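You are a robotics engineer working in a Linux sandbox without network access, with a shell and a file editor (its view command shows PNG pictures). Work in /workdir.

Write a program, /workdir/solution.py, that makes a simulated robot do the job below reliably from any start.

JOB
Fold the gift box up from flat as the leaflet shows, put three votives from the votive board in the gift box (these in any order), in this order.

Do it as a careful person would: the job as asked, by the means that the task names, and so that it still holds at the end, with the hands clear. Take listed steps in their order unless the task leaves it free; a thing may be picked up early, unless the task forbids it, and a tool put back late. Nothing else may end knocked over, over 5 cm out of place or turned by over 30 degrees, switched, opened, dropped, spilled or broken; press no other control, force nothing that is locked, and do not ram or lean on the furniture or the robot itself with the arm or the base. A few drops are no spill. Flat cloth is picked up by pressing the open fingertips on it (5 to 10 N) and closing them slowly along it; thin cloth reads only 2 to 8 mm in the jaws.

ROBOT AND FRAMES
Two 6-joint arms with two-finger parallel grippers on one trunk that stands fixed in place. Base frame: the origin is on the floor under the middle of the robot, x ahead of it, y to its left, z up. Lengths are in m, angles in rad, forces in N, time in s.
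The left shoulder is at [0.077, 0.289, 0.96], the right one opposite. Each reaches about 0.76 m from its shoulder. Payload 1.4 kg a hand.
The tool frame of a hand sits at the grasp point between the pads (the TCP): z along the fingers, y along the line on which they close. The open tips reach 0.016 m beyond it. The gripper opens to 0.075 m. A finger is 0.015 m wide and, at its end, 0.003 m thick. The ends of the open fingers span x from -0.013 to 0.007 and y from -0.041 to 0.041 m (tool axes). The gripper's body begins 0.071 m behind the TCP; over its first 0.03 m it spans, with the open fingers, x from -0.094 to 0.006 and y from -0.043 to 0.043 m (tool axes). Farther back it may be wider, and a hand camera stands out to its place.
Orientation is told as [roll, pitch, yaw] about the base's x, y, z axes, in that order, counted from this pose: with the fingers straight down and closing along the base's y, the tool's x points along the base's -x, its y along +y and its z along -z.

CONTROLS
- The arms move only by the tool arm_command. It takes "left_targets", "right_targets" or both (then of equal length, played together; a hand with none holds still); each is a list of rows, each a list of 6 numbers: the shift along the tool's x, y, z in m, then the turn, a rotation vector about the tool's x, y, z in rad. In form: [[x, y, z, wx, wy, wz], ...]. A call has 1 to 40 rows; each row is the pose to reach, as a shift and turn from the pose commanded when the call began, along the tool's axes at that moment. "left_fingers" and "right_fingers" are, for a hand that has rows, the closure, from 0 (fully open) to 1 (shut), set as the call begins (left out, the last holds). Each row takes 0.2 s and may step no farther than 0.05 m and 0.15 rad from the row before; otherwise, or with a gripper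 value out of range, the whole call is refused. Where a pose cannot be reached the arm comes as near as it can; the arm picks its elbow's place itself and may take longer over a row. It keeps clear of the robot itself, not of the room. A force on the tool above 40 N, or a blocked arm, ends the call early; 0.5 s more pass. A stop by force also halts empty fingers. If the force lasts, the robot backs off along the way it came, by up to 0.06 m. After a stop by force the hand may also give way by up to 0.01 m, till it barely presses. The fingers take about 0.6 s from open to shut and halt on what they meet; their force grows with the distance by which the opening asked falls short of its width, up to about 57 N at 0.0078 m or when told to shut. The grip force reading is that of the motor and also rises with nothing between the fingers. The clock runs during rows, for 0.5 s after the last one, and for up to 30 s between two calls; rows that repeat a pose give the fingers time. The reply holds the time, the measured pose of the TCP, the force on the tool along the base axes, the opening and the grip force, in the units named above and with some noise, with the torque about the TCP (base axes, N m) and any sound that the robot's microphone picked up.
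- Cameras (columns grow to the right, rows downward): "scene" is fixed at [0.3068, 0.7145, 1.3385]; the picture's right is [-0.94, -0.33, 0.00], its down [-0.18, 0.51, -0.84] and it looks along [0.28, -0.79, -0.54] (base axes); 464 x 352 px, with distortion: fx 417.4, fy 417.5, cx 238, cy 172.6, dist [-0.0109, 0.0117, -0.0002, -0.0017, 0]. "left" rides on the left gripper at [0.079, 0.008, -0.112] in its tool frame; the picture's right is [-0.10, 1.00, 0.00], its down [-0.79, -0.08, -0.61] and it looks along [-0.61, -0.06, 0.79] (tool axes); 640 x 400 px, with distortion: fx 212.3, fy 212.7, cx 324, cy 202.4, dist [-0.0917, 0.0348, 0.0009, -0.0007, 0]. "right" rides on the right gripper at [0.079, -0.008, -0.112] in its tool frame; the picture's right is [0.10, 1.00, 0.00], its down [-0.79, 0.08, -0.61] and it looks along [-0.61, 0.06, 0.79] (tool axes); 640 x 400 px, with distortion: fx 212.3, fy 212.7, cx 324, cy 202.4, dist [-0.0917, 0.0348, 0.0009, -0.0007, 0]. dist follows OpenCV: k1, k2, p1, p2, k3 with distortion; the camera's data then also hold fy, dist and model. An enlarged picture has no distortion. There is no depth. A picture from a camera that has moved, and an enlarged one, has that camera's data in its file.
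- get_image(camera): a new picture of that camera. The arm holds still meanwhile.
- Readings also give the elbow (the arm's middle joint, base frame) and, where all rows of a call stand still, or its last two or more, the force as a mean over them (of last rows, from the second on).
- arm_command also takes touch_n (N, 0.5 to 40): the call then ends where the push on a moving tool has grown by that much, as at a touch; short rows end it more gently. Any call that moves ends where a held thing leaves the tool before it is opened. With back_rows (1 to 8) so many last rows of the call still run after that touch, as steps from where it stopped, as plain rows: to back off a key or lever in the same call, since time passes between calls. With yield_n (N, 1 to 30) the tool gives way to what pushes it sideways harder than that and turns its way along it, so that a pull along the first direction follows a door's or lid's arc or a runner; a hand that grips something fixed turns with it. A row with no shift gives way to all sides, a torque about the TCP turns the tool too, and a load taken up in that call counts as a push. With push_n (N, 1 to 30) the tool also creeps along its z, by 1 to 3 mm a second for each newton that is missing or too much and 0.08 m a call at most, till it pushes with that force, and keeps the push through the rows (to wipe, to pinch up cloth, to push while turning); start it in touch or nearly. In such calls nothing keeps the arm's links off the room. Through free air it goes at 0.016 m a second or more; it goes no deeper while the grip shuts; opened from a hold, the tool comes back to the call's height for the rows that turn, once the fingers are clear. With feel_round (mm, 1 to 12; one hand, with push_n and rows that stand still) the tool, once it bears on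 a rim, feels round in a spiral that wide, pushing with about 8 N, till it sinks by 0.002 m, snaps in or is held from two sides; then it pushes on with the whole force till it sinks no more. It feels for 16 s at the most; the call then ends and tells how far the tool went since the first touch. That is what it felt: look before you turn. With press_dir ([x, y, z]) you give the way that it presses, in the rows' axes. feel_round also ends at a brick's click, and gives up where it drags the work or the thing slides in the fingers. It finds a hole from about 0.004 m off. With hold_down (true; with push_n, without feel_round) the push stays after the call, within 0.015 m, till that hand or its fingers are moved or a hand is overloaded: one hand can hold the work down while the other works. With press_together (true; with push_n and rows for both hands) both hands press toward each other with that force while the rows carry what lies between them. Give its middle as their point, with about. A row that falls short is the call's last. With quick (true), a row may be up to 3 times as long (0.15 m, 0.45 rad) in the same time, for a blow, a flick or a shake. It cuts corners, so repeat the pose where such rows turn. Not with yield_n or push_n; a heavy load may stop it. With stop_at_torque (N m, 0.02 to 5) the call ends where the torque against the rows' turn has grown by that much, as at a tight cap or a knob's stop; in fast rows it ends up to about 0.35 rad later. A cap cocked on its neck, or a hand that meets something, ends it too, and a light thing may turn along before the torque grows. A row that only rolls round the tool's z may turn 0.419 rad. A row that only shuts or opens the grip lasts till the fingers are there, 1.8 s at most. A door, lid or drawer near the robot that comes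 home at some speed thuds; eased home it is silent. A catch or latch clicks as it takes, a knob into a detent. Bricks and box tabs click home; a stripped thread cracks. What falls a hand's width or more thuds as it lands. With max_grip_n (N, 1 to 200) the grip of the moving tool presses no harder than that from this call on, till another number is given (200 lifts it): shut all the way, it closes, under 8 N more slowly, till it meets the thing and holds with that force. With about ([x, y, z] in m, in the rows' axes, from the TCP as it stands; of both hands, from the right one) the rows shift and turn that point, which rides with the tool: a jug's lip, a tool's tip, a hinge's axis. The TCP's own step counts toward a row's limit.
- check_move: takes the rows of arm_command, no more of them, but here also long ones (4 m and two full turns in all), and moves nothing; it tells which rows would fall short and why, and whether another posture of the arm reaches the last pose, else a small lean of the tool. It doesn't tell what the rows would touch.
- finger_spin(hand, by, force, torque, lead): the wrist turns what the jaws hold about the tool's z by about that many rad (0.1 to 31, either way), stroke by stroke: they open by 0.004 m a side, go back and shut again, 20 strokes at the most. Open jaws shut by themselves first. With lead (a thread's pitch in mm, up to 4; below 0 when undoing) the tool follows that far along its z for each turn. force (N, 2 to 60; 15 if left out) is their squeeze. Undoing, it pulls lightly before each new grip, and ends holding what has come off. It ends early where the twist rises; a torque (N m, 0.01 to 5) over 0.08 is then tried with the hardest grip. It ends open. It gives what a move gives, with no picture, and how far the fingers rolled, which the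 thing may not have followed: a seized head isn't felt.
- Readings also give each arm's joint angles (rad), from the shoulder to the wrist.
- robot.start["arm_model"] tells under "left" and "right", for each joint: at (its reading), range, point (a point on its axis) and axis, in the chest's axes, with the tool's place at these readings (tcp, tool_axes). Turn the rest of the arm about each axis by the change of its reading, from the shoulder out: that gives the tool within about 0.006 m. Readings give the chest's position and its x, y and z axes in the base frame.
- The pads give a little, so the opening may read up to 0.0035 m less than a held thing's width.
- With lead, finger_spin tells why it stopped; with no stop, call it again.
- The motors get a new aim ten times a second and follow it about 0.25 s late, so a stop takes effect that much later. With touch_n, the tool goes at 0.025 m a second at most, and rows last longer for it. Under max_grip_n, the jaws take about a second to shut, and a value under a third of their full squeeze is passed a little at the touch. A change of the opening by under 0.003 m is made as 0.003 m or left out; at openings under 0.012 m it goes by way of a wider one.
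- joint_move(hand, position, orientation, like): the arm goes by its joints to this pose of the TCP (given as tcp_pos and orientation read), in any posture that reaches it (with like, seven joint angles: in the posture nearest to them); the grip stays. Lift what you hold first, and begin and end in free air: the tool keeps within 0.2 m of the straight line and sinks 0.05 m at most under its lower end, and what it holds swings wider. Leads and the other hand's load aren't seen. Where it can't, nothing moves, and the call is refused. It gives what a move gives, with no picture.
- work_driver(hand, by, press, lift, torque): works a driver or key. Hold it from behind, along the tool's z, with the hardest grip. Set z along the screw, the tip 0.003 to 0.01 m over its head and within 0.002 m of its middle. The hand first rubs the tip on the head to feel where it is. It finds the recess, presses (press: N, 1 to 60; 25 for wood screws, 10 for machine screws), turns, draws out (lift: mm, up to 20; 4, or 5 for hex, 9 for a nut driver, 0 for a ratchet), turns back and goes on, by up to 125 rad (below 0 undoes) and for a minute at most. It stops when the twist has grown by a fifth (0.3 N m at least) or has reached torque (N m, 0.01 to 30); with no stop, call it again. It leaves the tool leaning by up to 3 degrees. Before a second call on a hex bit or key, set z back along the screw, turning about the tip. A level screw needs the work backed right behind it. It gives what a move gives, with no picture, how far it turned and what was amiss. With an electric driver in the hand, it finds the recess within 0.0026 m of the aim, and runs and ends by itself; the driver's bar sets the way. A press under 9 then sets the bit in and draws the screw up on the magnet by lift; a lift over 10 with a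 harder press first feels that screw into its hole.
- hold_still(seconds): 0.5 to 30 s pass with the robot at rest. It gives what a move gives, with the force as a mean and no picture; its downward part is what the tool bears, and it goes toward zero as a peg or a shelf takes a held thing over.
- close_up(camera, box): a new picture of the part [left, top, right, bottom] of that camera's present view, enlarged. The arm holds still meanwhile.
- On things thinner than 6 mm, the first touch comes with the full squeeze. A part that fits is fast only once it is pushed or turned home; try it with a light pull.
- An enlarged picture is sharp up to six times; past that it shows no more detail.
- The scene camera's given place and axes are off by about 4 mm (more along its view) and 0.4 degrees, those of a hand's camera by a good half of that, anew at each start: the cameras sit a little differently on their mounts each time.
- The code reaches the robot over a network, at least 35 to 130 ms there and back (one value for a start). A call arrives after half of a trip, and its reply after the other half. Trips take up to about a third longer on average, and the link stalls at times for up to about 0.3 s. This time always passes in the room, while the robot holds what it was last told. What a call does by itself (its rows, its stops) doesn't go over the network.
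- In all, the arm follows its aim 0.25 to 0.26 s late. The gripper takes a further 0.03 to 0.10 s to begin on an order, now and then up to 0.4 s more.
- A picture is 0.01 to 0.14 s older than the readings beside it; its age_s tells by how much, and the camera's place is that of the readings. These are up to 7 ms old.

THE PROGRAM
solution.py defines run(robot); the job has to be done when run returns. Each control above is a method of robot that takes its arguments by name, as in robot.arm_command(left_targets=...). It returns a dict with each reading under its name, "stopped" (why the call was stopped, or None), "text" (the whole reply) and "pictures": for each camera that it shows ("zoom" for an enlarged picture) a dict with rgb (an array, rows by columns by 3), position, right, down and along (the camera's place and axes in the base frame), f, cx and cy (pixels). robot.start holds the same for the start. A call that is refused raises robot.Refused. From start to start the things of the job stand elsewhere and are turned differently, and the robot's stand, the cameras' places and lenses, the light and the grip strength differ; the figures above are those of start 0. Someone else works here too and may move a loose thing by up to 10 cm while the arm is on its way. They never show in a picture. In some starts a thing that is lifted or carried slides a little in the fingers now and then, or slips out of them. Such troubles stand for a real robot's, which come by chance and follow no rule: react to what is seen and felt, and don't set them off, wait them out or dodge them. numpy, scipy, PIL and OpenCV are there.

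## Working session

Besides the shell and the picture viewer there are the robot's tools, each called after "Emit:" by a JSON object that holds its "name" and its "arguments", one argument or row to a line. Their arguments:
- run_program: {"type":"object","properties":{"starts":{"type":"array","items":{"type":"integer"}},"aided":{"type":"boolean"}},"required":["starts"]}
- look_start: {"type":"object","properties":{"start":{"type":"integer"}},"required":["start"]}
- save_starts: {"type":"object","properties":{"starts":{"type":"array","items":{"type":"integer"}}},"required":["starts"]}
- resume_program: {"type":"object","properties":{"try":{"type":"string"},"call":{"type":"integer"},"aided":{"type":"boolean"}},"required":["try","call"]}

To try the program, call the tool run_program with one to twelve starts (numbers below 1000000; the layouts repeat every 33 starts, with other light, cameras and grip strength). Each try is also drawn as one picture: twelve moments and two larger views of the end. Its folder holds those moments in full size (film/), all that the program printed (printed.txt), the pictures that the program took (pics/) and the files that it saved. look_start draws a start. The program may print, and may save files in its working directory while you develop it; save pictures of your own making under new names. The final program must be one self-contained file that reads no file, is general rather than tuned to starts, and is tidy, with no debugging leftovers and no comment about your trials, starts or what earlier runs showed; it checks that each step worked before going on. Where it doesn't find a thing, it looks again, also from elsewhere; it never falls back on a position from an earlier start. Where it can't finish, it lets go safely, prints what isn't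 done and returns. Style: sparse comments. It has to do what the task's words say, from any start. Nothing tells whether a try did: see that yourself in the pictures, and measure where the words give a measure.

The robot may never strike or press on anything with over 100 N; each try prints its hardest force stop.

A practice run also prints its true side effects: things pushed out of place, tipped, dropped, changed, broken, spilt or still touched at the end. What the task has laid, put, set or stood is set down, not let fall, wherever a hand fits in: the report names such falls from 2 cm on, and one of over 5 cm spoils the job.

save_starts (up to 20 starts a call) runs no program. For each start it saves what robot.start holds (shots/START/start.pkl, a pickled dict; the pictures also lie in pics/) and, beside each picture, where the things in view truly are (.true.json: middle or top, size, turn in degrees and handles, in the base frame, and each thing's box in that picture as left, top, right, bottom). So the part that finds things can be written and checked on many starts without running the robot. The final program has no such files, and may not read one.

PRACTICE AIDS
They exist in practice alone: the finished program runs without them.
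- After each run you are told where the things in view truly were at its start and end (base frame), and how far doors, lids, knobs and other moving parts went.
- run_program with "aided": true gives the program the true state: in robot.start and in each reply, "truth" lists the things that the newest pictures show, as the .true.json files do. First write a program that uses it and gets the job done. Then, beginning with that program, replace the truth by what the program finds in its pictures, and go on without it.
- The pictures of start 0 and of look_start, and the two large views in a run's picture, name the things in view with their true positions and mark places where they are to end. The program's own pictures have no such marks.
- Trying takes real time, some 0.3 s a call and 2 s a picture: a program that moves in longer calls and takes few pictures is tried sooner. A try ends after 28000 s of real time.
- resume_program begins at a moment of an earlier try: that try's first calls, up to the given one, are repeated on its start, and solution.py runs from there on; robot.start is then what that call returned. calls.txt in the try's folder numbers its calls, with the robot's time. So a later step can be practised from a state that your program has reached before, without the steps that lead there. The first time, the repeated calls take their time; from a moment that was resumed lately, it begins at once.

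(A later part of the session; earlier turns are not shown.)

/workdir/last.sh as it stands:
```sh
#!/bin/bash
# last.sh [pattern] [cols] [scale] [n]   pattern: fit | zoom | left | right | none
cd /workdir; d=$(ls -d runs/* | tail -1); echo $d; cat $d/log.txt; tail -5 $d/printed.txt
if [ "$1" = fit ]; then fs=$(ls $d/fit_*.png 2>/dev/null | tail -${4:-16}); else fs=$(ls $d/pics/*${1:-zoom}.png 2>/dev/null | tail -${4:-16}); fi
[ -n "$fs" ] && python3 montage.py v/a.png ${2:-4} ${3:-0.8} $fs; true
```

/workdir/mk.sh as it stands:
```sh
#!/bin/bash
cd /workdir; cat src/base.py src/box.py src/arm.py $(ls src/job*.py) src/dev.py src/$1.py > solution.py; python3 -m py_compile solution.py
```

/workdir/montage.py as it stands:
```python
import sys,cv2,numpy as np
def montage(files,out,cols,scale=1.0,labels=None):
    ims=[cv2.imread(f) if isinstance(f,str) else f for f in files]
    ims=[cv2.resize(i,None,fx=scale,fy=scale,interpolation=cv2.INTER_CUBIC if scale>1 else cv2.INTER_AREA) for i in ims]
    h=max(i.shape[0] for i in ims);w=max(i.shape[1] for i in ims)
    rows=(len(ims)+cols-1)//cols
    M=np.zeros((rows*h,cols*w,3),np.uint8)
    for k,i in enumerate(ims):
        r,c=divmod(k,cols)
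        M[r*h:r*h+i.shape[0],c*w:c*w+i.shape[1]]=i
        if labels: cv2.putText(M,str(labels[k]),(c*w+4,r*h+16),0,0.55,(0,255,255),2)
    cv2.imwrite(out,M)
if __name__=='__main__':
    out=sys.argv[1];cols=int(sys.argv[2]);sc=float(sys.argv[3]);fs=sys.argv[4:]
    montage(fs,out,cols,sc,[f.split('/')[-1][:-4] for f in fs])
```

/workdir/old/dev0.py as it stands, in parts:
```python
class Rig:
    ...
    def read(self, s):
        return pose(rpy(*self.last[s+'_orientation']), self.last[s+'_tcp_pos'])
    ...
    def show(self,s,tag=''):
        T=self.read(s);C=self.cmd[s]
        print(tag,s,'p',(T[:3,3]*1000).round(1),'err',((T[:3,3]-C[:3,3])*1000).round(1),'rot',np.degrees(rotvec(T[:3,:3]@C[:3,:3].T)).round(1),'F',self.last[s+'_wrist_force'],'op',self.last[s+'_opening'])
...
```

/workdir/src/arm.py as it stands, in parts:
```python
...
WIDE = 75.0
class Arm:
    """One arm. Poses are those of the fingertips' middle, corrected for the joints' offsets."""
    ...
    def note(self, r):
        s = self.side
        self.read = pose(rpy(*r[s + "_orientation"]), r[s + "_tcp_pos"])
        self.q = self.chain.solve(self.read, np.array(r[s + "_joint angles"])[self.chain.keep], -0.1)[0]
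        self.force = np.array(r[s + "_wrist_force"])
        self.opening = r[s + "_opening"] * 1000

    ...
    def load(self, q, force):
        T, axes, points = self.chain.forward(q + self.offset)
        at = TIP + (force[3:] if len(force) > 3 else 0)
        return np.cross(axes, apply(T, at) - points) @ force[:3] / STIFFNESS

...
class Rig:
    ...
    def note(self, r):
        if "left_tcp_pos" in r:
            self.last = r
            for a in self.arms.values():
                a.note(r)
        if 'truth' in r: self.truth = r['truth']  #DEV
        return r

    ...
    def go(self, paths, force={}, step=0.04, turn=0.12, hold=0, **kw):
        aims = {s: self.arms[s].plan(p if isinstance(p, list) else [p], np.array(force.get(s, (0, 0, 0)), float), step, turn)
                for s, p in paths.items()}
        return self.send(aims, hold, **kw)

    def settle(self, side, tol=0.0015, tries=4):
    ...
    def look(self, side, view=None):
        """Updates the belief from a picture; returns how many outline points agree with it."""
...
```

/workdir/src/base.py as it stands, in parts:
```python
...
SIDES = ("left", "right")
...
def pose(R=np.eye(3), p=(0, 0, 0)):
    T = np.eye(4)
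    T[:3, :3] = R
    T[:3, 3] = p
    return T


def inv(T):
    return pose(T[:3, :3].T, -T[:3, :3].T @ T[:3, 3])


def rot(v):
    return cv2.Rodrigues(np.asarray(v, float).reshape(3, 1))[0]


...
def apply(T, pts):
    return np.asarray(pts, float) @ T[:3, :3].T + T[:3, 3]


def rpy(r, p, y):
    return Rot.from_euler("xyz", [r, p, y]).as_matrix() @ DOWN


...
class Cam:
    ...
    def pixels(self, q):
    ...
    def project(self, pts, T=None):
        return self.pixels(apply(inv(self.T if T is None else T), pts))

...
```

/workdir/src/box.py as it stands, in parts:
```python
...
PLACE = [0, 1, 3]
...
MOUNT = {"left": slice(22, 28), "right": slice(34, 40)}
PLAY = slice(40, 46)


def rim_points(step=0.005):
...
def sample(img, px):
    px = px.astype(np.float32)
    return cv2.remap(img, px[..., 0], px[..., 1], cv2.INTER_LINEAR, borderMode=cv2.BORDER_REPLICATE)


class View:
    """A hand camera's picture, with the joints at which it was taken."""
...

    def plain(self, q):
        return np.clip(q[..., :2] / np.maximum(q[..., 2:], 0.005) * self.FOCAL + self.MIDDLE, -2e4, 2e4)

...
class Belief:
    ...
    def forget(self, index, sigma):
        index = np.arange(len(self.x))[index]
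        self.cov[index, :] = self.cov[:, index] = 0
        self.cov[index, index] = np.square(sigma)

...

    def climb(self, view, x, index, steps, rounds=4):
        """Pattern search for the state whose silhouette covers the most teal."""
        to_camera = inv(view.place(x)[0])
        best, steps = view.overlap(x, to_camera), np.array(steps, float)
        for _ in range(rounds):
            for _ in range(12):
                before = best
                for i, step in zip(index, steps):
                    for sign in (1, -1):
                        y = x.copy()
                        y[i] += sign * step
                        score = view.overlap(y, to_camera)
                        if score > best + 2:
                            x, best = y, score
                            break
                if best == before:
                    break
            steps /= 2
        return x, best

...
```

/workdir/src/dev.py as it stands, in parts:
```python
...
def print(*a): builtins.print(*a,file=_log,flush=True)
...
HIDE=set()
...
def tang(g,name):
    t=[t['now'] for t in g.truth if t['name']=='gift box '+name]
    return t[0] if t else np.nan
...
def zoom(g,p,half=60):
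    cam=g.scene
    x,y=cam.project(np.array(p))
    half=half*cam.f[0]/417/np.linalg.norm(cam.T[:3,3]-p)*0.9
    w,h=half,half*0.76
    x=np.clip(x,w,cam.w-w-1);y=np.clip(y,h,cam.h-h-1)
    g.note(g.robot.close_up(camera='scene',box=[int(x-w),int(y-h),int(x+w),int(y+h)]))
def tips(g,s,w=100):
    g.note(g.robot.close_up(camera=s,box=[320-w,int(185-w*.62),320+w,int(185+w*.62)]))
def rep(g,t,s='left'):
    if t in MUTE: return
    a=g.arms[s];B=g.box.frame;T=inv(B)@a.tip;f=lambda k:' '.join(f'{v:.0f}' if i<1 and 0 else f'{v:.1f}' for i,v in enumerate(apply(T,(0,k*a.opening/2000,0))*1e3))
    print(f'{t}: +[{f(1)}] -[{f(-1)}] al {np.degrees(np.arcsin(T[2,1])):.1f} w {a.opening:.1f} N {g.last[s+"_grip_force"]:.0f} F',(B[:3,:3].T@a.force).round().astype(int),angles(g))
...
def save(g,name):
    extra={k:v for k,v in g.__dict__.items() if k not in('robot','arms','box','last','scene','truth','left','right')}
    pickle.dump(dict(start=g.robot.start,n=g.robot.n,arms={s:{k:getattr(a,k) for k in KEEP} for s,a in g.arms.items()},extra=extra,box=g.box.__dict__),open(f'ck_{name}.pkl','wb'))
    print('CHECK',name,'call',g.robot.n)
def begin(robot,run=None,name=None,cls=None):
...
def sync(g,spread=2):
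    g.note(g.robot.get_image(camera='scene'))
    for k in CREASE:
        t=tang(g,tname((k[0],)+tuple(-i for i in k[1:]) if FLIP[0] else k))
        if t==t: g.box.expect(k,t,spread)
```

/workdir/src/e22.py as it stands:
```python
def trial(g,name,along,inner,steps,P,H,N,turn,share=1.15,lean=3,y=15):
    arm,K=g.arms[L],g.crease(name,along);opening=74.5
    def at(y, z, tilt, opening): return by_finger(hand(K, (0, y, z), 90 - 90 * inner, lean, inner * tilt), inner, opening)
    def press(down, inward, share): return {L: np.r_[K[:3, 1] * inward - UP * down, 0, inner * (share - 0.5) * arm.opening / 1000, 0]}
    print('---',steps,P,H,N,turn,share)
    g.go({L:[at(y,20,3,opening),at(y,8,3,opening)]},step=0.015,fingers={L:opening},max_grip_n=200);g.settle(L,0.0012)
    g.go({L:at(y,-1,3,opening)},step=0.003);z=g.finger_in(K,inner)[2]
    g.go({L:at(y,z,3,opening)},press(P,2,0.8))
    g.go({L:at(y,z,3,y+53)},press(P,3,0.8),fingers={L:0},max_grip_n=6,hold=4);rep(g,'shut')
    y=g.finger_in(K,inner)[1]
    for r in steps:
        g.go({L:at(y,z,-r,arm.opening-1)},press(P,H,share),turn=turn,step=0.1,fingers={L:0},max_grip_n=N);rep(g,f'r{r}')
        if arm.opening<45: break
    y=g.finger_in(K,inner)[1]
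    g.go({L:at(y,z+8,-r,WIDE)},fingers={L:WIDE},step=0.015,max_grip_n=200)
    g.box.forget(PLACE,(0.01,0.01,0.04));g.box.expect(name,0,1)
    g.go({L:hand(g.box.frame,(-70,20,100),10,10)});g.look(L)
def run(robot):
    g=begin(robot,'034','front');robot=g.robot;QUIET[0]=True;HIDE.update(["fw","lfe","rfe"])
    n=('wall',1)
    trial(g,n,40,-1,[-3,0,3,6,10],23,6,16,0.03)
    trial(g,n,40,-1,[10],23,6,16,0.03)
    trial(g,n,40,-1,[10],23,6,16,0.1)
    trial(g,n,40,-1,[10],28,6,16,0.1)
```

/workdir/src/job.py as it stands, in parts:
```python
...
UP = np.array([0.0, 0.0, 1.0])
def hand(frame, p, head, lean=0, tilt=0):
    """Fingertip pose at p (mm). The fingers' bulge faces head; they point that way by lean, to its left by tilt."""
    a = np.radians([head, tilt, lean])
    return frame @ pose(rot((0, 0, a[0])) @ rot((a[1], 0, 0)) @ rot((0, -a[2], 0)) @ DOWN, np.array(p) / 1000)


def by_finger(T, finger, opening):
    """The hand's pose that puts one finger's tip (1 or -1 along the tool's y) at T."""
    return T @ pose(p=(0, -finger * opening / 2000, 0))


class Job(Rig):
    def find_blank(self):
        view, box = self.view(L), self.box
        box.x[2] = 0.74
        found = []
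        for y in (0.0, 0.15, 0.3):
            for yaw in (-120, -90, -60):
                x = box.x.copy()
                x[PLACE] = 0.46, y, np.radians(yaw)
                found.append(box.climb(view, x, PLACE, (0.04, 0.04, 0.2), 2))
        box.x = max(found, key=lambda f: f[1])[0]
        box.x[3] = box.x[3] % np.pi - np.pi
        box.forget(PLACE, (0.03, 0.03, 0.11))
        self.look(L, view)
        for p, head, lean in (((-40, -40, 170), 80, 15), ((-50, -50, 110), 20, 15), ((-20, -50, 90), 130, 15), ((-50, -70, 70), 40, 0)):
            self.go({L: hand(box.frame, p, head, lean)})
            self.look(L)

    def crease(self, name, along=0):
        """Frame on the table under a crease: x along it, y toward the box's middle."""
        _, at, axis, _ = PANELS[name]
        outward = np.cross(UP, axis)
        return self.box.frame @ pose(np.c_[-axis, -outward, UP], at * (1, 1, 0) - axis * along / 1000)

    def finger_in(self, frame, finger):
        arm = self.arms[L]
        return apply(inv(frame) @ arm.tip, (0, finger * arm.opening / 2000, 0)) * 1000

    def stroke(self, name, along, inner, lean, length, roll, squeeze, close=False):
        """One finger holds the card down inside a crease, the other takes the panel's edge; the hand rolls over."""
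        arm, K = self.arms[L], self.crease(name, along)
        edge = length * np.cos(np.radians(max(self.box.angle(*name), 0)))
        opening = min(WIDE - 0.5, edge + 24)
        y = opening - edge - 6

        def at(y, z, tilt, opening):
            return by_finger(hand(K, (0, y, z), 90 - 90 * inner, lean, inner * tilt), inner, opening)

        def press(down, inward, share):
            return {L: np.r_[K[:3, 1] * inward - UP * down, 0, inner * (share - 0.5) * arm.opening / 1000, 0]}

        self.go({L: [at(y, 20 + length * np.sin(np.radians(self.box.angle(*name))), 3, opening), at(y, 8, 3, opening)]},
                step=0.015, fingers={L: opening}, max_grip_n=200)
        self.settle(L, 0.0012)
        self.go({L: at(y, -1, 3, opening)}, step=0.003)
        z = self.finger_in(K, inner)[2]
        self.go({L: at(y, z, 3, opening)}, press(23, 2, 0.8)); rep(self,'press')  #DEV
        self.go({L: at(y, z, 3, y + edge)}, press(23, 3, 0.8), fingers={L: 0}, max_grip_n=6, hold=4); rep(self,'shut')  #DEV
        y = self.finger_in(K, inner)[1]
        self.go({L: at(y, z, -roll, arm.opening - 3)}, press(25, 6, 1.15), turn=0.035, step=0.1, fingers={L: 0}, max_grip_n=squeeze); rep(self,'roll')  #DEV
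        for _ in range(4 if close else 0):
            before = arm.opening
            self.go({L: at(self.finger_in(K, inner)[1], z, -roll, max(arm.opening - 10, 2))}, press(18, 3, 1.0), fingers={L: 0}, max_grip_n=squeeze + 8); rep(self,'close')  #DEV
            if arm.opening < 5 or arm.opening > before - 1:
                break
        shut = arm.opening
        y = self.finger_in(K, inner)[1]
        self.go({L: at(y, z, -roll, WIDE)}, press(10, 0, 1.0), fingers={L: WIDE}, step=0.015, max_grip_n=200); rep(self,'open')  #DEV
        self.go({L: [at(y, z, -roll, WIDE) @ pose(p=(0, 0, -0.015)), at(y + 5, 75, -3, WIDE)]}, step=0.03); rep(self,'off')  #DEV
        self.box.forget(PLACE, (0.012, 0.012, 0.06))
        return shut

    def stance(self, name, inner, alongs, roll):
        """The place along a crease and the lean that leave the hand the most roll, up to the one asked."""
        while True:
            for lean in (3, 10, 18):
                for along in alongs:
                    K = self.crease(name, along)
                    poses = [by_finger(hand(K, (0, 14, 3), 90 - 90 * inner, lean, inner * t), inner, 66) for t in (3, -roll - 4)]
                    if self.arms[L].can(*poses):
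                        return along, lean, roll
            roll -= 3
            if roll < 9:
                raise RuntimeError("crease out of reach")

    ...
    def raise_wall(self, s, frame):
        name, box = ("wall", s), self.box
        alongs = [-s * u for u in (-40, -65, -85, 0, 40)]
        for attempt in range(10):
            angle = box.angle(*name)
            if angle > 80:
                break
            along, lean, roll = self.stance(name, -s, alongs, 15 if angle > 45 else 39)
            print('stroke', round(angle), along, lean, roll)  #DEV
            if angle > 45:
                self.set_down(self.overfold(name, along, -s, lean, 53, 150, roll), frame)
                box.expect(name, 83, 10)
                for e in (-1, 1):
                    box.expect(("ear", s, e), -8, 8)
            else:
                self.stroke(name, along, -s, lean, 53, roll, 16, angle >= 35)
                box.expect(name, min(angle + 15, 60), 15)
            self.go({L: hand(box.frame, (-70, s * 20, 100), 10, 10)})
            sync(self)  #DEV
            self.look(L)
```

```bash
cd /workdir; ./last.sh fit 3 0.6
```

```text
runs/037_start12
stroke 0 40 3 39
  TEXT stopped in row 21 (left hand): the force on the tool passed its limit at 40 N (the readings are from after the stop); the commanded pose is now the measured one
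roll: +[-39.8 58.6 14.4] -[-40.0 41.0 2.0] al 35.1 w 21.6 N 0 F [1 1 2] bw=10 box 0.369 0.186 -92
  look#110 l 100 0.376 0.190 0.744 -89.7 w-=85 e--=-9 e-+=-9 w+=11 | T bw=10 box 0.362 0.187 -91
stroke 11 40 3 39
roll: +[-46.6 22.9 -4.6] -[-46.6 22.9 -4.6] al 29.3 w 0.0 N 41 F [ 3  0 27] bw=10 box 0.338 0.189 -93 t3
  look#124 l 91 0.329 0.195 0.743 -89.9 w-=84 e--=-8 e-+=-9 w+=8 | T bw=8 box 0.310 0.192 -91
stroke 8 40 3 39
roll: +[-41.3 71.4 25.6] -[-41.7 31.4 -1.9] al 34.5 w 48.5 N 16 F [ 2  2 32] bw=46 box 0.299 0.194 -93
  TEXT heard: thud
  look#138 l 0 0.125 -0.027 0.743 -89.9 w-=84 e--=-8 e-+=-9 w+=158~15 | T  box 0.377 0.329 -85 t6
stroke 23 40 3 39
  TEXT stopped in row 21 (left hand): the arm was blocked (hand on something outside); the commanded pose is now the measured one
roll: +[-36.7 57.6 1.1] -[-36.7 57.6 1.1] al 32.7 w 0.0 N 41 F [ 0 -1  3]  box 0.377 0.329 -85 t6
  look#152 l 0 0.125 -0.039 0.743 -89.9 w-=84 e--=-8 e-+=-9 w+=173~15 | T  box 0.377 0.329 -85 t6
stroke 38 40 3 39
  TEXT stopped in row 21 (left hand): the arm was blocked (hand on something outside); the commanded pose is now the measured one
roll: +[-41.7 56.4 1.0] -[-41.7 56.4 1.0] al 34.8 w 0.0 N 20 F [ 0 -1  4]  box 0.377 0.329 -85 t6
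close: +[-45.8 44.9 -5.6] -[-45.8 44.9 -5.6] al 35.9 w 0.0 N 21 F [ 1  2 22]  box 0.377 0.329 -85 t6
  look#167 l 0 0.128 -0.027 0.743 -89.9 w-=84 e--=-8 e-+=-9 w+=173~15 | T  box 0.377 0.329 -85 t6
stroke 53 40 3 15
pinch: +[-39.6 86.5 33.6] -[-39.6 86.5 33.6] al 0.0 w 0.0 N 42 F [ 0  1 -2]  box 0.377 0.329 -85 t6
up: +[-52.2 -5.3 14.7] -[-52.2 -5.3 14.7] al 0.7 w 0.0 N 41 F [ 1  1 -1]  box 0.377 0.329 -85 t6
over: +[-64.4 -70.2 0.2] -[-64.4 -70.2 0.2] al -5.4 w 0.0 N 40 F [ 0  2 -1]  box 0.377 0.329 -85 t6
down: +[-67.5 -92.8 -12.5] -[-67.5 -92.8 -12.5] al -7.3 w 0.0 N 41 F [0 0 1]  box 0.377 0.329 -85 t6
back: +[-40.5 55.2 36.4] -[-40.5 55.2 36.4] al -1.2 w 0.0 N 40 F [ 0 -3  0]  box 0.377 0.329 -85 t6
moved: +[-25.5 141.4 48.6] -[-25.5 141.4 48.6] al 0.4 w 0.0 N 41 F [ 0  2 -1]  box 0.377 0.329 -85 t6
  look#186 l 0 0.550 -0.044 0.743 -90.3 w-=84 e--=-8 e-+=-9 w+=198~10 e+-=8~8 e++=8~8 | T  box 0.377 0.329 -85 t6
CHECK walls call 186
  look#189 r 0 0.625 0.378 0.743 -90.3 w-=84 e--=-8 e-+=-9 w+=158~10 e++=24~8 | T 
  look#191 r 0 0.610 0.395 0.743 -90.3 w-=84 e--=-8 e-+=-9 w+=165~10 e++=24~8 | T 
CHECK rcal call 191
```

View /workdir/v/a.png

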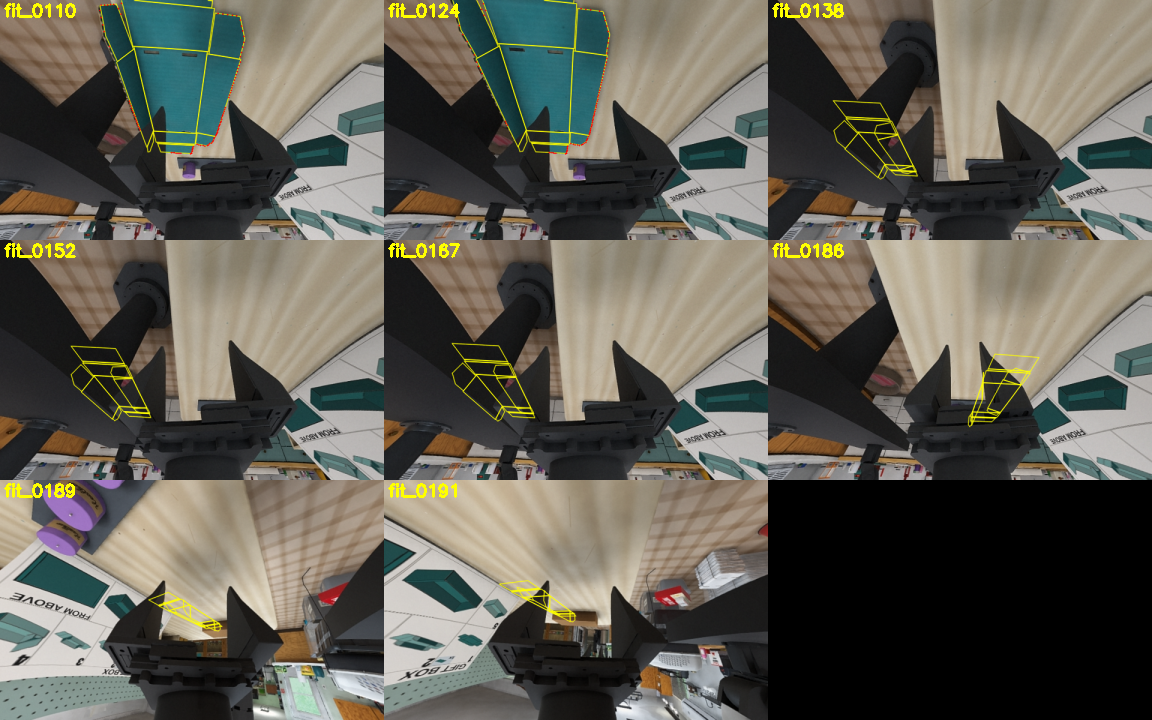

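```bash
cd /workdir; python3 - <<'E'
s=open('src/e22.py').read()
s=s[:s.index("    trial(g,n,40")]+"""    trial(g,n,40,-1,[8,15,21,27,33,39,45],22,6,16,0.03)
"""
s=s.replace("rep(g,f'r{r}')","rep(g,f'r{r}');print('    q',np.degrees(arm.q).round(1),'lag',np.degrees(arm.goal-arm.q).round(1),'off',np.degrees(arm.aim-arm.q).round(1));zoom(g,K[:3,3]+(0,0,.04),90)")
open('src/e22.py','w').write(s)
E
./mk.sh e22
```

```text
(no output)
```

Emit:
{"name": "resume_program", "arguments": {
  "try": "034_start12",
  "call": 99,
  "aided": true
}}

```text
start 12: the program ran to its end; ended at 152 s after 16 calls; force stops 0; side effects: none; picture: runs/038_start12/film.png
truly, at the start (base frame, m): gift box middle [0.442, 0.194, 0.741], turned -88.0 degrees; votive middle [0.404, -0.104, 0.769], turned -88.0 degrees; gift box inside top [0.446, 0.194, 0.743], turned -88.0 degrees; votive middle [0.578, -0.098, 0.769], turned -88.0 degrees; votive middle [0.491, -0.101, 0.769], turned -88.0 degrees; gift box front wall middle [0.359, 0.191, 0.741], turned to -0.0 degrees (shut 90.0, open 0.0); gift box right front ear middle [0.365, 0.066, 0.741], turned to -0.0 degrees (shut 90.0, open 0.0); gift box left front ear middle [0.355, 0.315, 0.741], turned to -0.0 degrees (shut 90.0, open 0.0); gift box right outer wall middle [0.447, 0.064, 0.741], turned to 0.0 degrees (shut 90.0, open 0.0); gift box right wall top middle [0.449, 0.034, 0.741], turned to -0.0 degrees (shut 90.0, open 0.0); gift box left outer wall middle [0.436, 0.324, 0.741], turned to 0.0 degrees (shut 90.0, open 0.0); gift box right inner wall middle [0.45, 0.005, 0.741], turned to -0.0 degrees (shut 90.0, open 0.0); gift box left wall top middle [0.435, 0.354, 0.741], turned to -0.0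 degrees (shut 90.0, open 0.0); gift box back wall middle [0.525, 0.198, 0.741], turned to -0.0 degrees (shut 90.0, open 0.0); gift box left inner wall middle [0.434, 0.383, 0.741], turned to -0.0 degrees (shut 90.0, open 0.0); gift box right back ear middle [0.529, 0.073, 0.741], turned to -0.0 degrees (shut 90.0, open 0.0)
truly, at the end (base frame, m): gift box middle [0.358, 0.186, 0.741], turned -89.0 degrees; votive middle [0.404, -0.104, 0.769], turned -88.0 degrees; gift box inside top [0.362, 0.186, 0.743], turned -89.0 degrees; votive middle [0.578, -0.098, 0.769], turned -88.0 degrees; votive middle [0.491, -0.101, 0.769], turned -88.0 degrees; gift box left back ear middle [0.438, 0.312, 0.745], turned to 0.0 degrees (shut 90.0, open 0.0); gift box back wall middle [0.441, 0.187, 0.745], turned to 6.8 degrees (shut 90.0, open 0.0); gift box left outer wall middle [0.356, 0.316, 0.742], turned to 0.1 degrees (shut 90.0, open 0.0); gift box left wall top middle [0.356, 0.346, 0.742], turned to 0.0 degrees (shut 90.0, open 0.0); gift box left front ear middle [0.293, 0.31, 0.766], turned to -9.0 degrees (shut 90.0, open 0.0); gift box front wall middle [0.298, 0.186, 0.768], turned to 82.6 degrees (shut 90.0, open 0.0); gift box left inner wall middle [0.356, 0.376, 0.742], turned to 0.0 degrees (shut 90.0, open 0.0); gift box right back ear middle [0.441, 0.063, 0.745], turned to 0.0 degrees (shut 90.0, open 0.0); gift box right outer wall middle [0.36, 0.056, 0.742], turned to 0.2 degrees (shut 90.0, open 0.0); gift box right front ear middle [0.296, 0.061, 0.766], turned to -9.0 degrees (shut 90.0, open 0.0); gift box right wall top middle [0.36, 0.027, 0.742], turned to 0.0 degrees (shut 90.0, open 0.0)
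truly, parts that move: gift box front wall turns from 90 (shut) to 0 (open) degrees: -0 at the start, -0 to 83 on the way, 82.6 at the end; gift box right front ear turns from 90 (shut) to 0 (open) degrees: -0 at the start, -9 to -0 on the way, -9 at the end; gift box left front ear turns from 90 (shut) to 0 (open) degrees: -0 at the start, -9 to -0 on the way, -9 at the end; gift box right outer wall turns from 90 (shut) to 0 (open) degrees: 0 at the start, 0 to 0.2 on the way, 0.2 at the end; gift box right wall top turns from 90 (shut) to 0 (open) degrees: -0 at the start, -0 to -0 on the way, 0 at the end; gift box left outer wall turns from 90 (shut) to 0 (open) degrees: 0 at the start, 0 to 0.1 on the way, 0.1 at the end; gift box right inner wall turns from 90 (shut) to 0 (open) degrees: -0 at the start, -0 to -0 on the way, -0 at the end; gift box left wall top turns from 90 (shut) to 0 (open) degrees: -0 at the start, -0 to -0 on the way, 0 at the end
```

```bash
cd /workdir; ./last.sh zoom 4 0.6
```

```text
runs/038_start12
--- [8, 15, 21, 27, 33, 39, 45] 22 6 16 0.03 1.15
shut: +[-38.9 105.0 -1.5] -[-39.2 46.8 1.4] al -2.8 w 58.3 N 6 F [ 0  3 21] bw=1 box 0.384 0.186 -91
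r8: +[-39.8 99.8 8.2] -[-40.0 42.7 1.0] al 7.2 w 57.6 N 12 F [ 1  7 20] bw=13 box 0.384 0.186 -91
    q [ 15.9  40.7 102.5  31.5  89.  -73.9] lag [ 0.1 -0.3 -0.3 -0.1  0.5  0.2] off [ 0.6  5.3  5.1  6.6 -4.   2.9]
r15: +[-40.1 97.7 14.5] -[-40.1 42.3 0.5] al 14.1 w 57.1 N 13 F [ 2  8 20] bw=21 box 0.384 0.186 -91
    q [ 16.8  36.1 111.9  20.   91.2 -73.2] lag [ 0.  -0.4 -0.3 -0.1  0.4  0. ] off [ 0.6  5.2  5.4 10.3 -4.7  3.4]
r21: +[-39.7 75.9 12.6] -[-39.7 37.2 -0.2] al 18.2 w 40.8 N 0 F [ 0  5 18] bw=7 box 0.374 0.185 -91
    q [ 18.3  32.6 120.4  11.2  93.  -72.1] lag [-0.5 -0.1 -1.3 -1.4  0.5 -0.8] off [ 0.1  5.6  4.6 12.  -5.   3. ]
```

```bash
cd /workdir; python3 montage.py v/a.png 3 1.0 runs/038_start12/pics/*zoom.png; cat runs/038_start12/calls.txt | tail -18
```

```text
98 133.2 s arm_command
99 133.4 s get_image
100 136.0 s arm_command
101 137.1 s arm_command
102 138.1 s arm_command
103 139.2 s arm_command
104 140.6 s arm_command
105 141.5 s arm_command
106 143.1 s arm_command
107 145.2 s arm_command
108 145.3 s close_up
109 147.0 s arm_command
110 147.1 s close_up
111 149.1 s arm_command
112 149.2 s close_up
113 150.7 s arm_command
114 152.1 s arm_command
115 152.2 s get_image
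```

View /workdir/v/a.png

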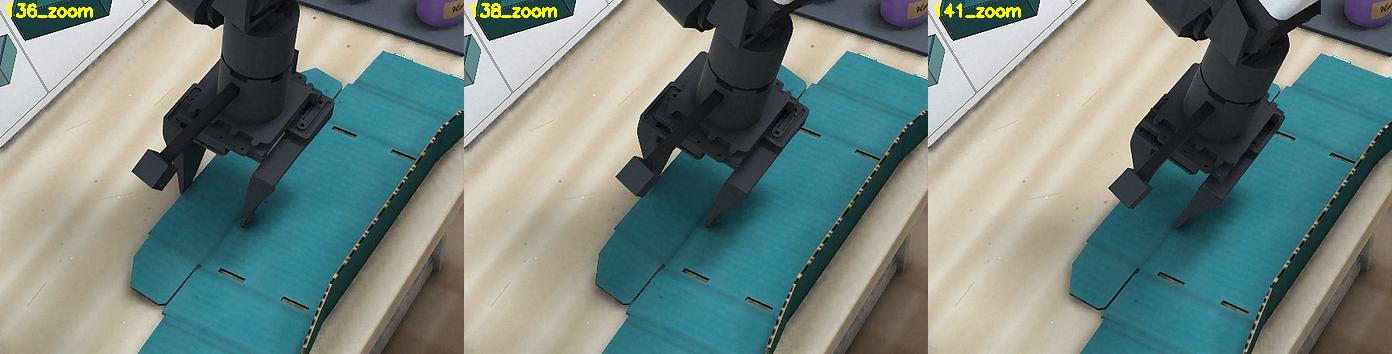

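```bash
cd /workdir; python3 - <<'E'
s=open('src/e22.py').read()
a=s.index("        g.go({L:at(y,z,-r,arm.opening-1)}");b=s.index("        if arm.opening<45")
s=s[:a]+"""        g.go({L:at(y,z,-r,arm.opening-1)},press(P,H,share),turn=turn,step=0.1,fingers={L:0},max_grip_n=N);rep(g,f'r{r}')
        out=[]
        for i in range(6):
            out.append(f"{g.last['time']:.1f}s {tang(g,'back wall'):.1f} A{g.finger_in(K,-inner)[2]:.1f} w{arm.opening:.1f} N{g.last['left_grip_force']:.0f}")
            if i==0 or i==3: g.note(g.robot.close_up(camera=L,box=[340,130,420,200]))
            g.note(g.robot.hold_still(seconds=1))
        print(' | '.join(out))
"""+s[b:s.index("    trial(g,n,40")]+"""    trial(g,n,40,-1,[10],22,5,12,0.04)
    trial(g,n,40,-1,[10],24,5,22,0.04)
"""
open('src/e22.py','w').write(s)
E
./mk.sh e22
```

```text
(no output)
```

Emit:
{"name": "resume_program", "arguments": {
  "try": "034_start12",
  "call": 99,
  "aided": true
}}

```text
start 12: the program ran to its end; ended at 183 s after 38 calls; force stops 0; side effects: none; picture: runs/039_start12/film.png
truly, at the start (base frame, m): gift box middle [0.442, 0.194, 0.741], turned -88.0 degrees; votive middle [0.404, -0.104, 0.769], turned -88.0 degrees; gift box inside top [0.446, 0.194, 0.743], turned -88.0 degrees; votive middle [0.578, -0.098, 0.769], turned -88.0 degrees; votive middle [0.491, -0.101, 0.769], turned -88.0 degrees; gift box front wall middle [0.359, 0.191, 0.741], turned to -0.0 degrees (shut 90.0, open 0.0); gift box right front ear middle [0.365, 0.066, 0.741], turned to -0.0 degrees (shut 90.0, open 0.0); gift box left front ear middle [0.355, 0.315, 0.741], turned to -0.0 degrees (shut 90.0, open 0.0); gift box right outer wall middle [0.447, 0.064, 0.741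], turned to 0.0 degrees (shut 90.0, open 0.0); gift box right wall top middle [0.449, 0.034, 0.741], turned to -0.0 degrees (shut 90.0, open 0.0); gift box left outer wall middle [0.436, 0.324, 0.741], turned to 0.0 degrees (shut 90.0, open 0.0); gift box right inner wall middle [0.45, 0.005, 0.741], turned to -0.0 degrees (shut 90.0, open 0.0); gift box left wall top middle [0.435, 0.354, 0.741], turned to -0.0 degrees (shut 90.0, open 0.0); gift box back wall middle [0.525, 0.198, 0.741], turned to -0.0 degrees (shut 90.0, open 0.0); gift box left inner wall middle [0.434, 0.383, 0.741], turned to -0.0 degrees (shut 90.0, open 0.0); gift box right back ear middle [0.529, 0.073, 0.741], turned to -0.0 degrees (shut 90.0, open 0.0)
truly, at the end (base frame, m): gift box middle [0.37, 0.186, 0.741], turned -89.0 degrees; votive middle [0.404, -0.104, 0.769], turned -88.0 degrees; gift box inside top [0.374, 0.186, 0.743], turned -89.0 degrees; votive middle [0.578, -0.098, 0.769], turned -88.0 degrees; votive middle [0.491, -0.101, 0.769], turned -88.0 degrees; gift box left outer wall middle [0.368, 0.316, 0.742], turned to 0.3 degrees (shut 90.0, open 0.0); gift box left back ear middle [0.45, 0.312, 0.743], turned to 0.0 degrees (shut 90.0, open 0.0); gift box back wall middle [0.453, 0.187, 0.743], turned to 2.6 degrees (shut 90.0, open 0.0); gift box left front ear middle [0.304, 0.309, 0.766], turned to -9.0 degrees (shut 90.0, open 0.0); gift box left wall top middle [0.368, 0.346, 0.742], turned to -0.0 degrees (shut 90.0, open 0.0); gift box front wall middle [0.31, 0.185, 0.768], turned to 82.4 degrees (shut 90.0, open 0.0); gift box left inner wall middle [0.367, 0.375, 0.742], turned to -0.0 degrees (shut 90.0, open 0.0); gift box right back ear middle [0.453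, 0.062, 0.743], turned to 0.0 degrees (shut 90.0, open 0.0); gift box right outer wall middle [0.372, 0.056, 0.742], turned to 0.4 degrees (shut 90.0, open 0.0); gift box right front ear middle [0.308, 0.061, 0.766], turned to -9.0 degrees (shut 90.0, open 0.0); gift box right wall top middle [0.372, 0.026, 0.742], turned to -0.0 degrees (shut 90.0, open 0.0)
truly, parts that move: gift box front wall turns from 90 (shut) to 0 (open) degrees: -0 at the start, -0 to 83 on the way, 82.4 at the end; gift box right front ear turns from 90 (shut) to 0 (open) degrees: -0 at the start, -9 to -0 on the way, -9 at the end; gift box left front ear turns from 90 (shut) to 0 (open) degrees: -0 at the start, -9 to -0 on the way, -9 at the end; gift box right outer wall turns from 90 (shut) to 0 (open) degrees: 0 at the start, 0 to 0.6 on the way, 0.4 at the end; gift box right wall top turns from 90 (shut) to 0 (open) degrees: -0 at the start, -0 to -0 on the way, -0 at the end; gift box left outer wall turns from 90 (shut) to 0 (open) degrees: 0 at the start, 0 to 0.6 on the way, 0.3 at the end; gift box right inner wall turns from 90 (shut) to 0 (open) degrees: -0 at the start, -0 to -0 on the way, -0 at the end; gift box left wall top turns from 90 (shut) to 0 (open) degrees: -0 at the start, -0 to -0 on the way, -0 at the end
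```

```bash
cd /workdir; ./last.sh zoom 4 0.6
```

```text
runs/039_start12
--- [10] 22 5 12 0.04 1.15
shut: +[-38.7 105.5 -1.2] -[-39.0 46.3 1.6] al -2.7 w 59.3 N 4 F [ 0  3 21] bw=1 box 0.384 0.186 -91
r10: +[-39.7 99.8 10.2] -[-39.9 42.3 0.9] al 9.2 w 58.3 N 11 F [ 1  6 20] bw=15 box 0.384 0.186 -91
145.1s 15.3 A10.2 w58.3 N11 | 146.8s 15.5 A10.4 w58.3 N11 | 148.5s 15.6 A10.4 w58.3 N10 | 150.2s 15.6 A10.4 w58.3 N11 | 152.0s 15.6 A10.5 w58.3 N10 | 153.6s 15.6 A10.5 w58.3 N10
--- [10] 24 5 22 0.04 1.15
shut: +[-39.4 100.9 -2.9] -[-39.9 44.6 0.1] al -3.1 w 56.4 N 11 F [ 1  5 23] bw=3 box 0.380 0.187 -91
r10: +[-40.5 83.6 5.2] -[-40.4 45.8 -0.8] al 9.0 w 38.2 N 0 F [ 0  4 21] bw=3 box 0.378 0.186 -90
169.8s 2.6 A5.2 w38.2 N0 | 171.6s 2.6 A-0.9 w0.0 N18 | 173.3s 2.6 A-0.9 w0.0 N17 | 175.0s 2.6 A-0.9 w0.0 N18 | 176.8s 2.6 A-0.9 w0.0 N18 | 178.4s 2.6 A-0.9 w0.0 N18
```

View /workdir/v/a.png

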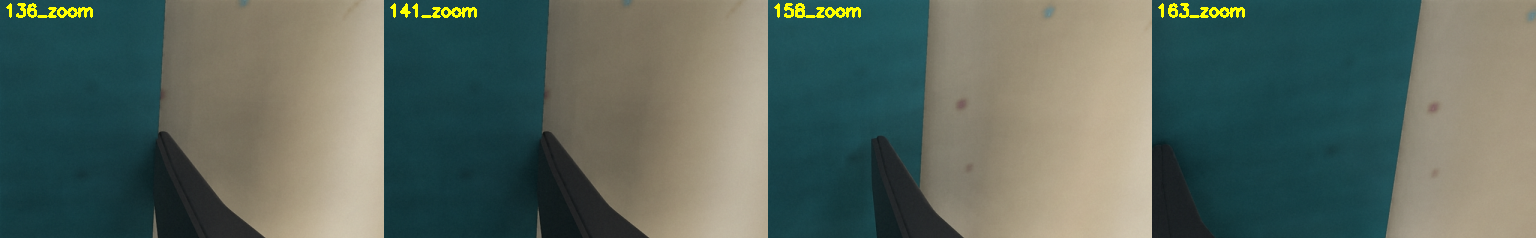

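```bash
cd /workdir
cat > tipcal.py <<'E'
import pickle
exec(open('src/base.py').read())
tiles=[]
for i in range(0,33,2):
    st=pickle.load(open(f'shots/{i}/start.pkl','rb'))
    for s in SIDES:
        cam=Cam(st['pictures'][s]);read=pose(rpy(*st[s+'_orientation']),st[s+'_tcp_pos'])
        px=cam.project(apply(read,[(0.005,-0.0388,0.016),(0.005,0.0388,0.016)]))
        for p in px:
            x,y=np.round(p).astype(int);t=cv2.resize(cam.rgb[y-12:y+13,x-12:x+13,::-1],None,fx=4,fy=4,interpolation=cv2.INTER_CUBIC)
            cv2.circle(t,tuple(np.round((p-(x-12,y-12)+.5)*4).astype(int).tolist()),2,(0,0,255),-1);tiles.append(t)
tiles=tiles[:60]
cv2.imwrite('v/a.png',np.vstack([np.hstack(tiles[k:k+12]) for k in range(0,60,12)]))
E
python3 tipcal.py
```

```text
(no output)
```

View /workdir/v/a.png

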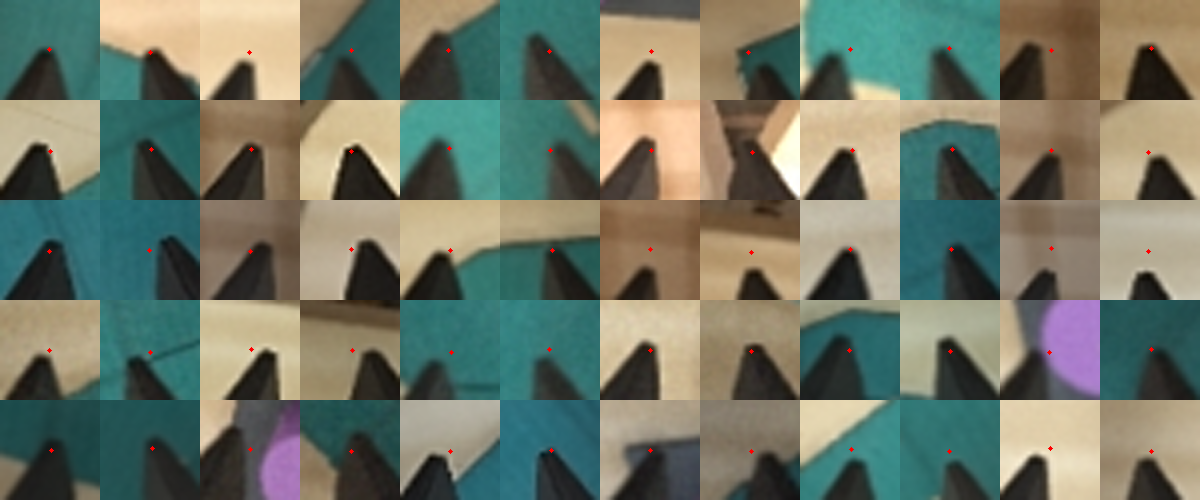

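```bash
cd /workdir; python3 - <<'E'
s=open('src/box.py').read()
s=s.replace('''PLAY = slice(40, 46)
''','''PLAY = slice(40, 46)
APEXES = np.array([(0.005, -0.0388, 0.016), (0.005, 0.0388, 0.016)])
''')
s=s.replace('''    def plain(self, q):''','''    def fingertips(self):
        """Pixels of the open fingers' tips."""
        green, found = self.cam.rgb[..., 1].astype(np.float32), []
        grid = np.dstack(np.mgrid[-10:16:0.25, -12:12:0.25][::-1])
        for px in self.cam.pixels(apply(inv(self.arm.camera), APEXES)):
            patch = sample(green, px + grid)
            dark = patch < (np.percentile(patch[-12:], 15) + np.percentile(patch[:12], 30)) / 2
            labels = cv2.connectedComponents(dark.astype(np.uint8))[1]
            finger = labels == np.bincount(labels[-1], dark[-1]).argmax()
            top = finger.any(1).argmax()
            found.append(px + (grid[top:top + 4][finger[top:top + 4]][:, 0].mean(), grid[top, 0, 1]))
        return np.array(found)

    def plain(self, q):''')
s=s.replace('''    def climb(self''','''    def sight_fingers(self, views):
        """Ties a camera's mount to its hand by where the fingertips show."""
        view = views[0]
        seen, index = np.median([v.fingertips() for v in views], 0).ravel(), MOUNT[view.arm.side]

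        def expected(m):
            return view.cam.pixels(apply(inv(view.arm.camera @ pose(rot(m[3:]), m[:3])), APEXES)).ravel()

        miss, J = seen - expected(self.x[index]), np.zeros((4, len(self.x)))
        J[:, index] = np.array([expected(self.x[index] + d) - expected(self.x[index]) for d in np.eye(6) * 1e-5]).T / 1e-5
        if np.abs(miss).max() < 11:
            gain = self.cov @ J.T @ np.linalg.inv(J @ self.cov @ J.T + 0.2 * np.eye(4))
            self.x, self.cov = self.x + gain @ miss, self.cov - gain @ J @ self.cov

    def climb(self''')
open('src/box.py','w').write(s)
E
cat > tipcal.py <<'E'
import pickle
for f in ('base','box','arm'): exec(open(f'src/{f}.py').read())
np.set_printoptions(suppress=True,precision=1,linewidth=200)
for s in SIDES:
  D=[]
  for i in range(33):
    st=pickle.load(open(f'shots/{i}/start.pkl','rb'))
    arm=Arm(s,st);v=View(Cam(st['pictures'][s]),arm)
    D.append((v.fingertips()-v.cam.pixels(apply(inv(arm.camera),APEXES))).ravel())
  D=np.array(D);print(s,np.median(D,0),D.mean(0),D.std(0),'sep',np.sort(D[:,2]-D[:,0]),'dy',np.sort(D[:,3]-D[:,1]))
E
python3 tipcal.py
```

```text
left [-2.   0.  -0.2 -0.8] [-1.3 -0.5  0.5 -0.9] [3.5 2.4 3.  2.2] sep [-12.  -11.5  -3.6  -1.6  -0.1   0.3   0.5   0.6   0.7   1.    1.2   1.4   1.6   1.7   1.8   2.    2.    2.3   2.3   2.3   2.4   2.7   2.7   3.2   3.9   4.5   4.5   4.8   5.7   6.9   7.2   7.4  10.9] dy [-4.8 -3.8 -1.5 -1.2 -1.2 -1.  -1.  -1.  -1.  -0.8 -0.8 -0.8 -0.5 -0.5 -0.5 -0.5 -0.5 -0.5 -0.2 -0.2 -0.2  0.   0.   0.   0.   0.   0.   0.   0.2  0.2  0.2  2.5  4. ]
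right [-1.1  0.   1.4  0.2] [-0.9 -0.2  1.5 -0. ] [3.  2.5 3.4 2.7] sep [-4.2 -3.2 -1.8 -0.5 -0.4 -0.1  0.7  0.8  1.   1.   1.   1.1  1.2  1.4  1.7  1.7  1.7  1.8  1.9  2.1  2.2  2.6  2.6  2.7  4.5  4.6  5.2  5.6  5.6  6.2  8.9  9.8 11. ] dy [-9.  -2.8 -0.5 -0.2 -0.2 -0.2  0.   0.   0.   0.   0.   0.   0.2  0.2  0.2  0.2  0.5  0.5  0.5  0.5  0.5  0.5  0.5  0.8  0.8  0.8  0.8  1.   1.   1.5  2.   2.   3. ]
```

```bash
cd /workdir; sed -i 's/0\.0388/0.0395/g' src/box.py; python3 - <<'E'
s=open('src/job.py').read()
s=s.replace('''        for p, head, lean in (((-40, -40, 170), 80, 15), ((-50, -50, 110), 20, 15), ((-20, -50, 90), 130, 15), ((-50, -70, 70), 40, 0)):
            self.go({L: hand(box.frame, p, head, lean)})
            self.look(L)
''','''        self.calibrate(L, (((-40, -40, 170), 80, 15), ((-50, -50, 110), 20, 15), ((-20, -50, 90), 130, 15), ((-50, -40, 60), 40, 0)))

    def calibrate(self, side, stands):
        views = []
        for stand in stands:
            self.go({side: hand(self.box.frame, *stand)}, fingers={side: WIDE}, max_grip_n=200)
            views.append(self.view(side))
            self.look(side, views[-1])
        print('tips', [v.fingertips().ravel().round(1) for v in views])  #DEV
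        self.box.sight_fingers(views)
''')
a=s.index("        arm, K = self.arms[L], self.crease(name, along)\n        edge");b=s.index("    def stance")
s=s[:a]+'''        arm, K = self.arms[L], self.crease(name, along)
        angle = np.radians(max(self.box.angle(*name), 0))
        edge = length * np.cos(angle)
        opening = min(WIDE - 0.5, edge + 24)
        y = min(18, opening - edge - 3.5)

        def at(y, z, tilt, opening):
            return by_finger(hand(K, (0, y, z), 90 - 90 * inner, lean, inner * tilt), inner, opening)

        def press(down, inward, share):
            return {L: np.r_[K[:3, 1] * inward - UP * down, 0, inner * (share - 0.5) * arm.opening / 1000, 0]}

        above = 14 + length * np.sin(angle)
        self.go({L: [at(y, above + 20, 3, opening), at(y, above, 3, opening)]}, step=0.02, fingers={L: opening}, max_grip_n=200)
        self.look(L)
        K = self.crease(name, along)
        self.go({L: at(y, 8, 3, opening)}, step=0.01)
        self.settle(L, 0.001); rep(self,'hover')  #DEV
        self.go({L: at(y, -1, 3, opening)}, step=0.003)
        z = self.finger_in(K, inner)[2]
        self.go({L: at(y, z, 3, opening)}, press(22, 2, 0.85)); rep(self,'press')  #DEV
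        self.go({L: at(y, z, 3, y + edge)}, press(22, 3, 0.85), fingers={L: 0}, max_grip_n=4, hold=4); rep(self,'shut')  #DEV
        y = self.finger_in(K, inner)[1]
        tilts = np.r_[3, 2, 0, -2.5, np.arange(-6, -roll, -4), -roll]
        self.go({L: [at(y, z, t, arm.opening - 0.1 * (3 - t)) for t in tilts]}, press(22, 5.5, 1.15), fingers={L: 0}, max_grip_n=squeeze); rep(self,'roll')  #DEV
        for _ in range(4 if close else 0):
            before = arm.opening
            self.go({L: at(self.finger_in(K, inner)[1], z, -roll, max(arm.opening - 10, 2))}, press(18, 3, 1.0), fingers={L: 0}, max_grip_n=squeeze + 8); rep(self,'close')  #DEV
            if arm.opening < 25 or arm.opening > before - 1:
                break
        shut = arm.opening
        y = self.finger_in(K, inner)[1]
        self.go({L: at(y, z, -roll, WIDE)}, press(19, -1, 1.0), fingers={L: WIDE}, step=0.015, max_grip_n=200); rep(self,'open')  #DEV
        y = self.finger_in(K, inner)[1]
        self.go({L: [at(y, z + 12, -roll, WIDE), at(y + 5, 75, -3, WIDE)]}, step=0.03); rep(self,'off')  #DEV
        self.box.forget(PLACE, (0.012, 0.012, 0.06))
        return shut

'''+s[b:]
s=s.replace("15 if angle > 45 else 39)","15 if angle > 45 else 30)").replace("53, roll, 16, angle >= 35)","53, roll, 11 if angle < 20 else 15, angle >= 33)")
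s=s.replace("""            sync(self)  #DEV
            self.look(L)
""","""            sync(self)  #DEV
            if self.look(L) < 30 or box.x[0] < 0.345: raise RuntimeError('lost')
""")
open('src/job.py','w').write(s)
E
cat > src/e23.py <<'E'
def run(robot):
    g=begin(robot,'034','front');robot=g.robot;MUTE.update(['hover']);HIDE.update(["fw","lfe","rfe"])
    g.calibrate(L,(((-50,10,70),20,10),((-30,20,40),0,5),((-50,40,40),10,5)))
    F=pose(rot((0,0,-np.pi/2)),(0.41,0.18,g.box.x[2]))
    g.raise_wall(1,F);save(g,'walls')
    B=g.box.frame
    g.go({L:hand(B,(-200,0,150),10,0)})
    g.calibrate(R,(((150,-40,130),140,25),((110,-10,100),160,35),((60,0,80),170,35)))
    save(g,'rcal')
E
./mk.sh e23
```

```text
(no output)
```

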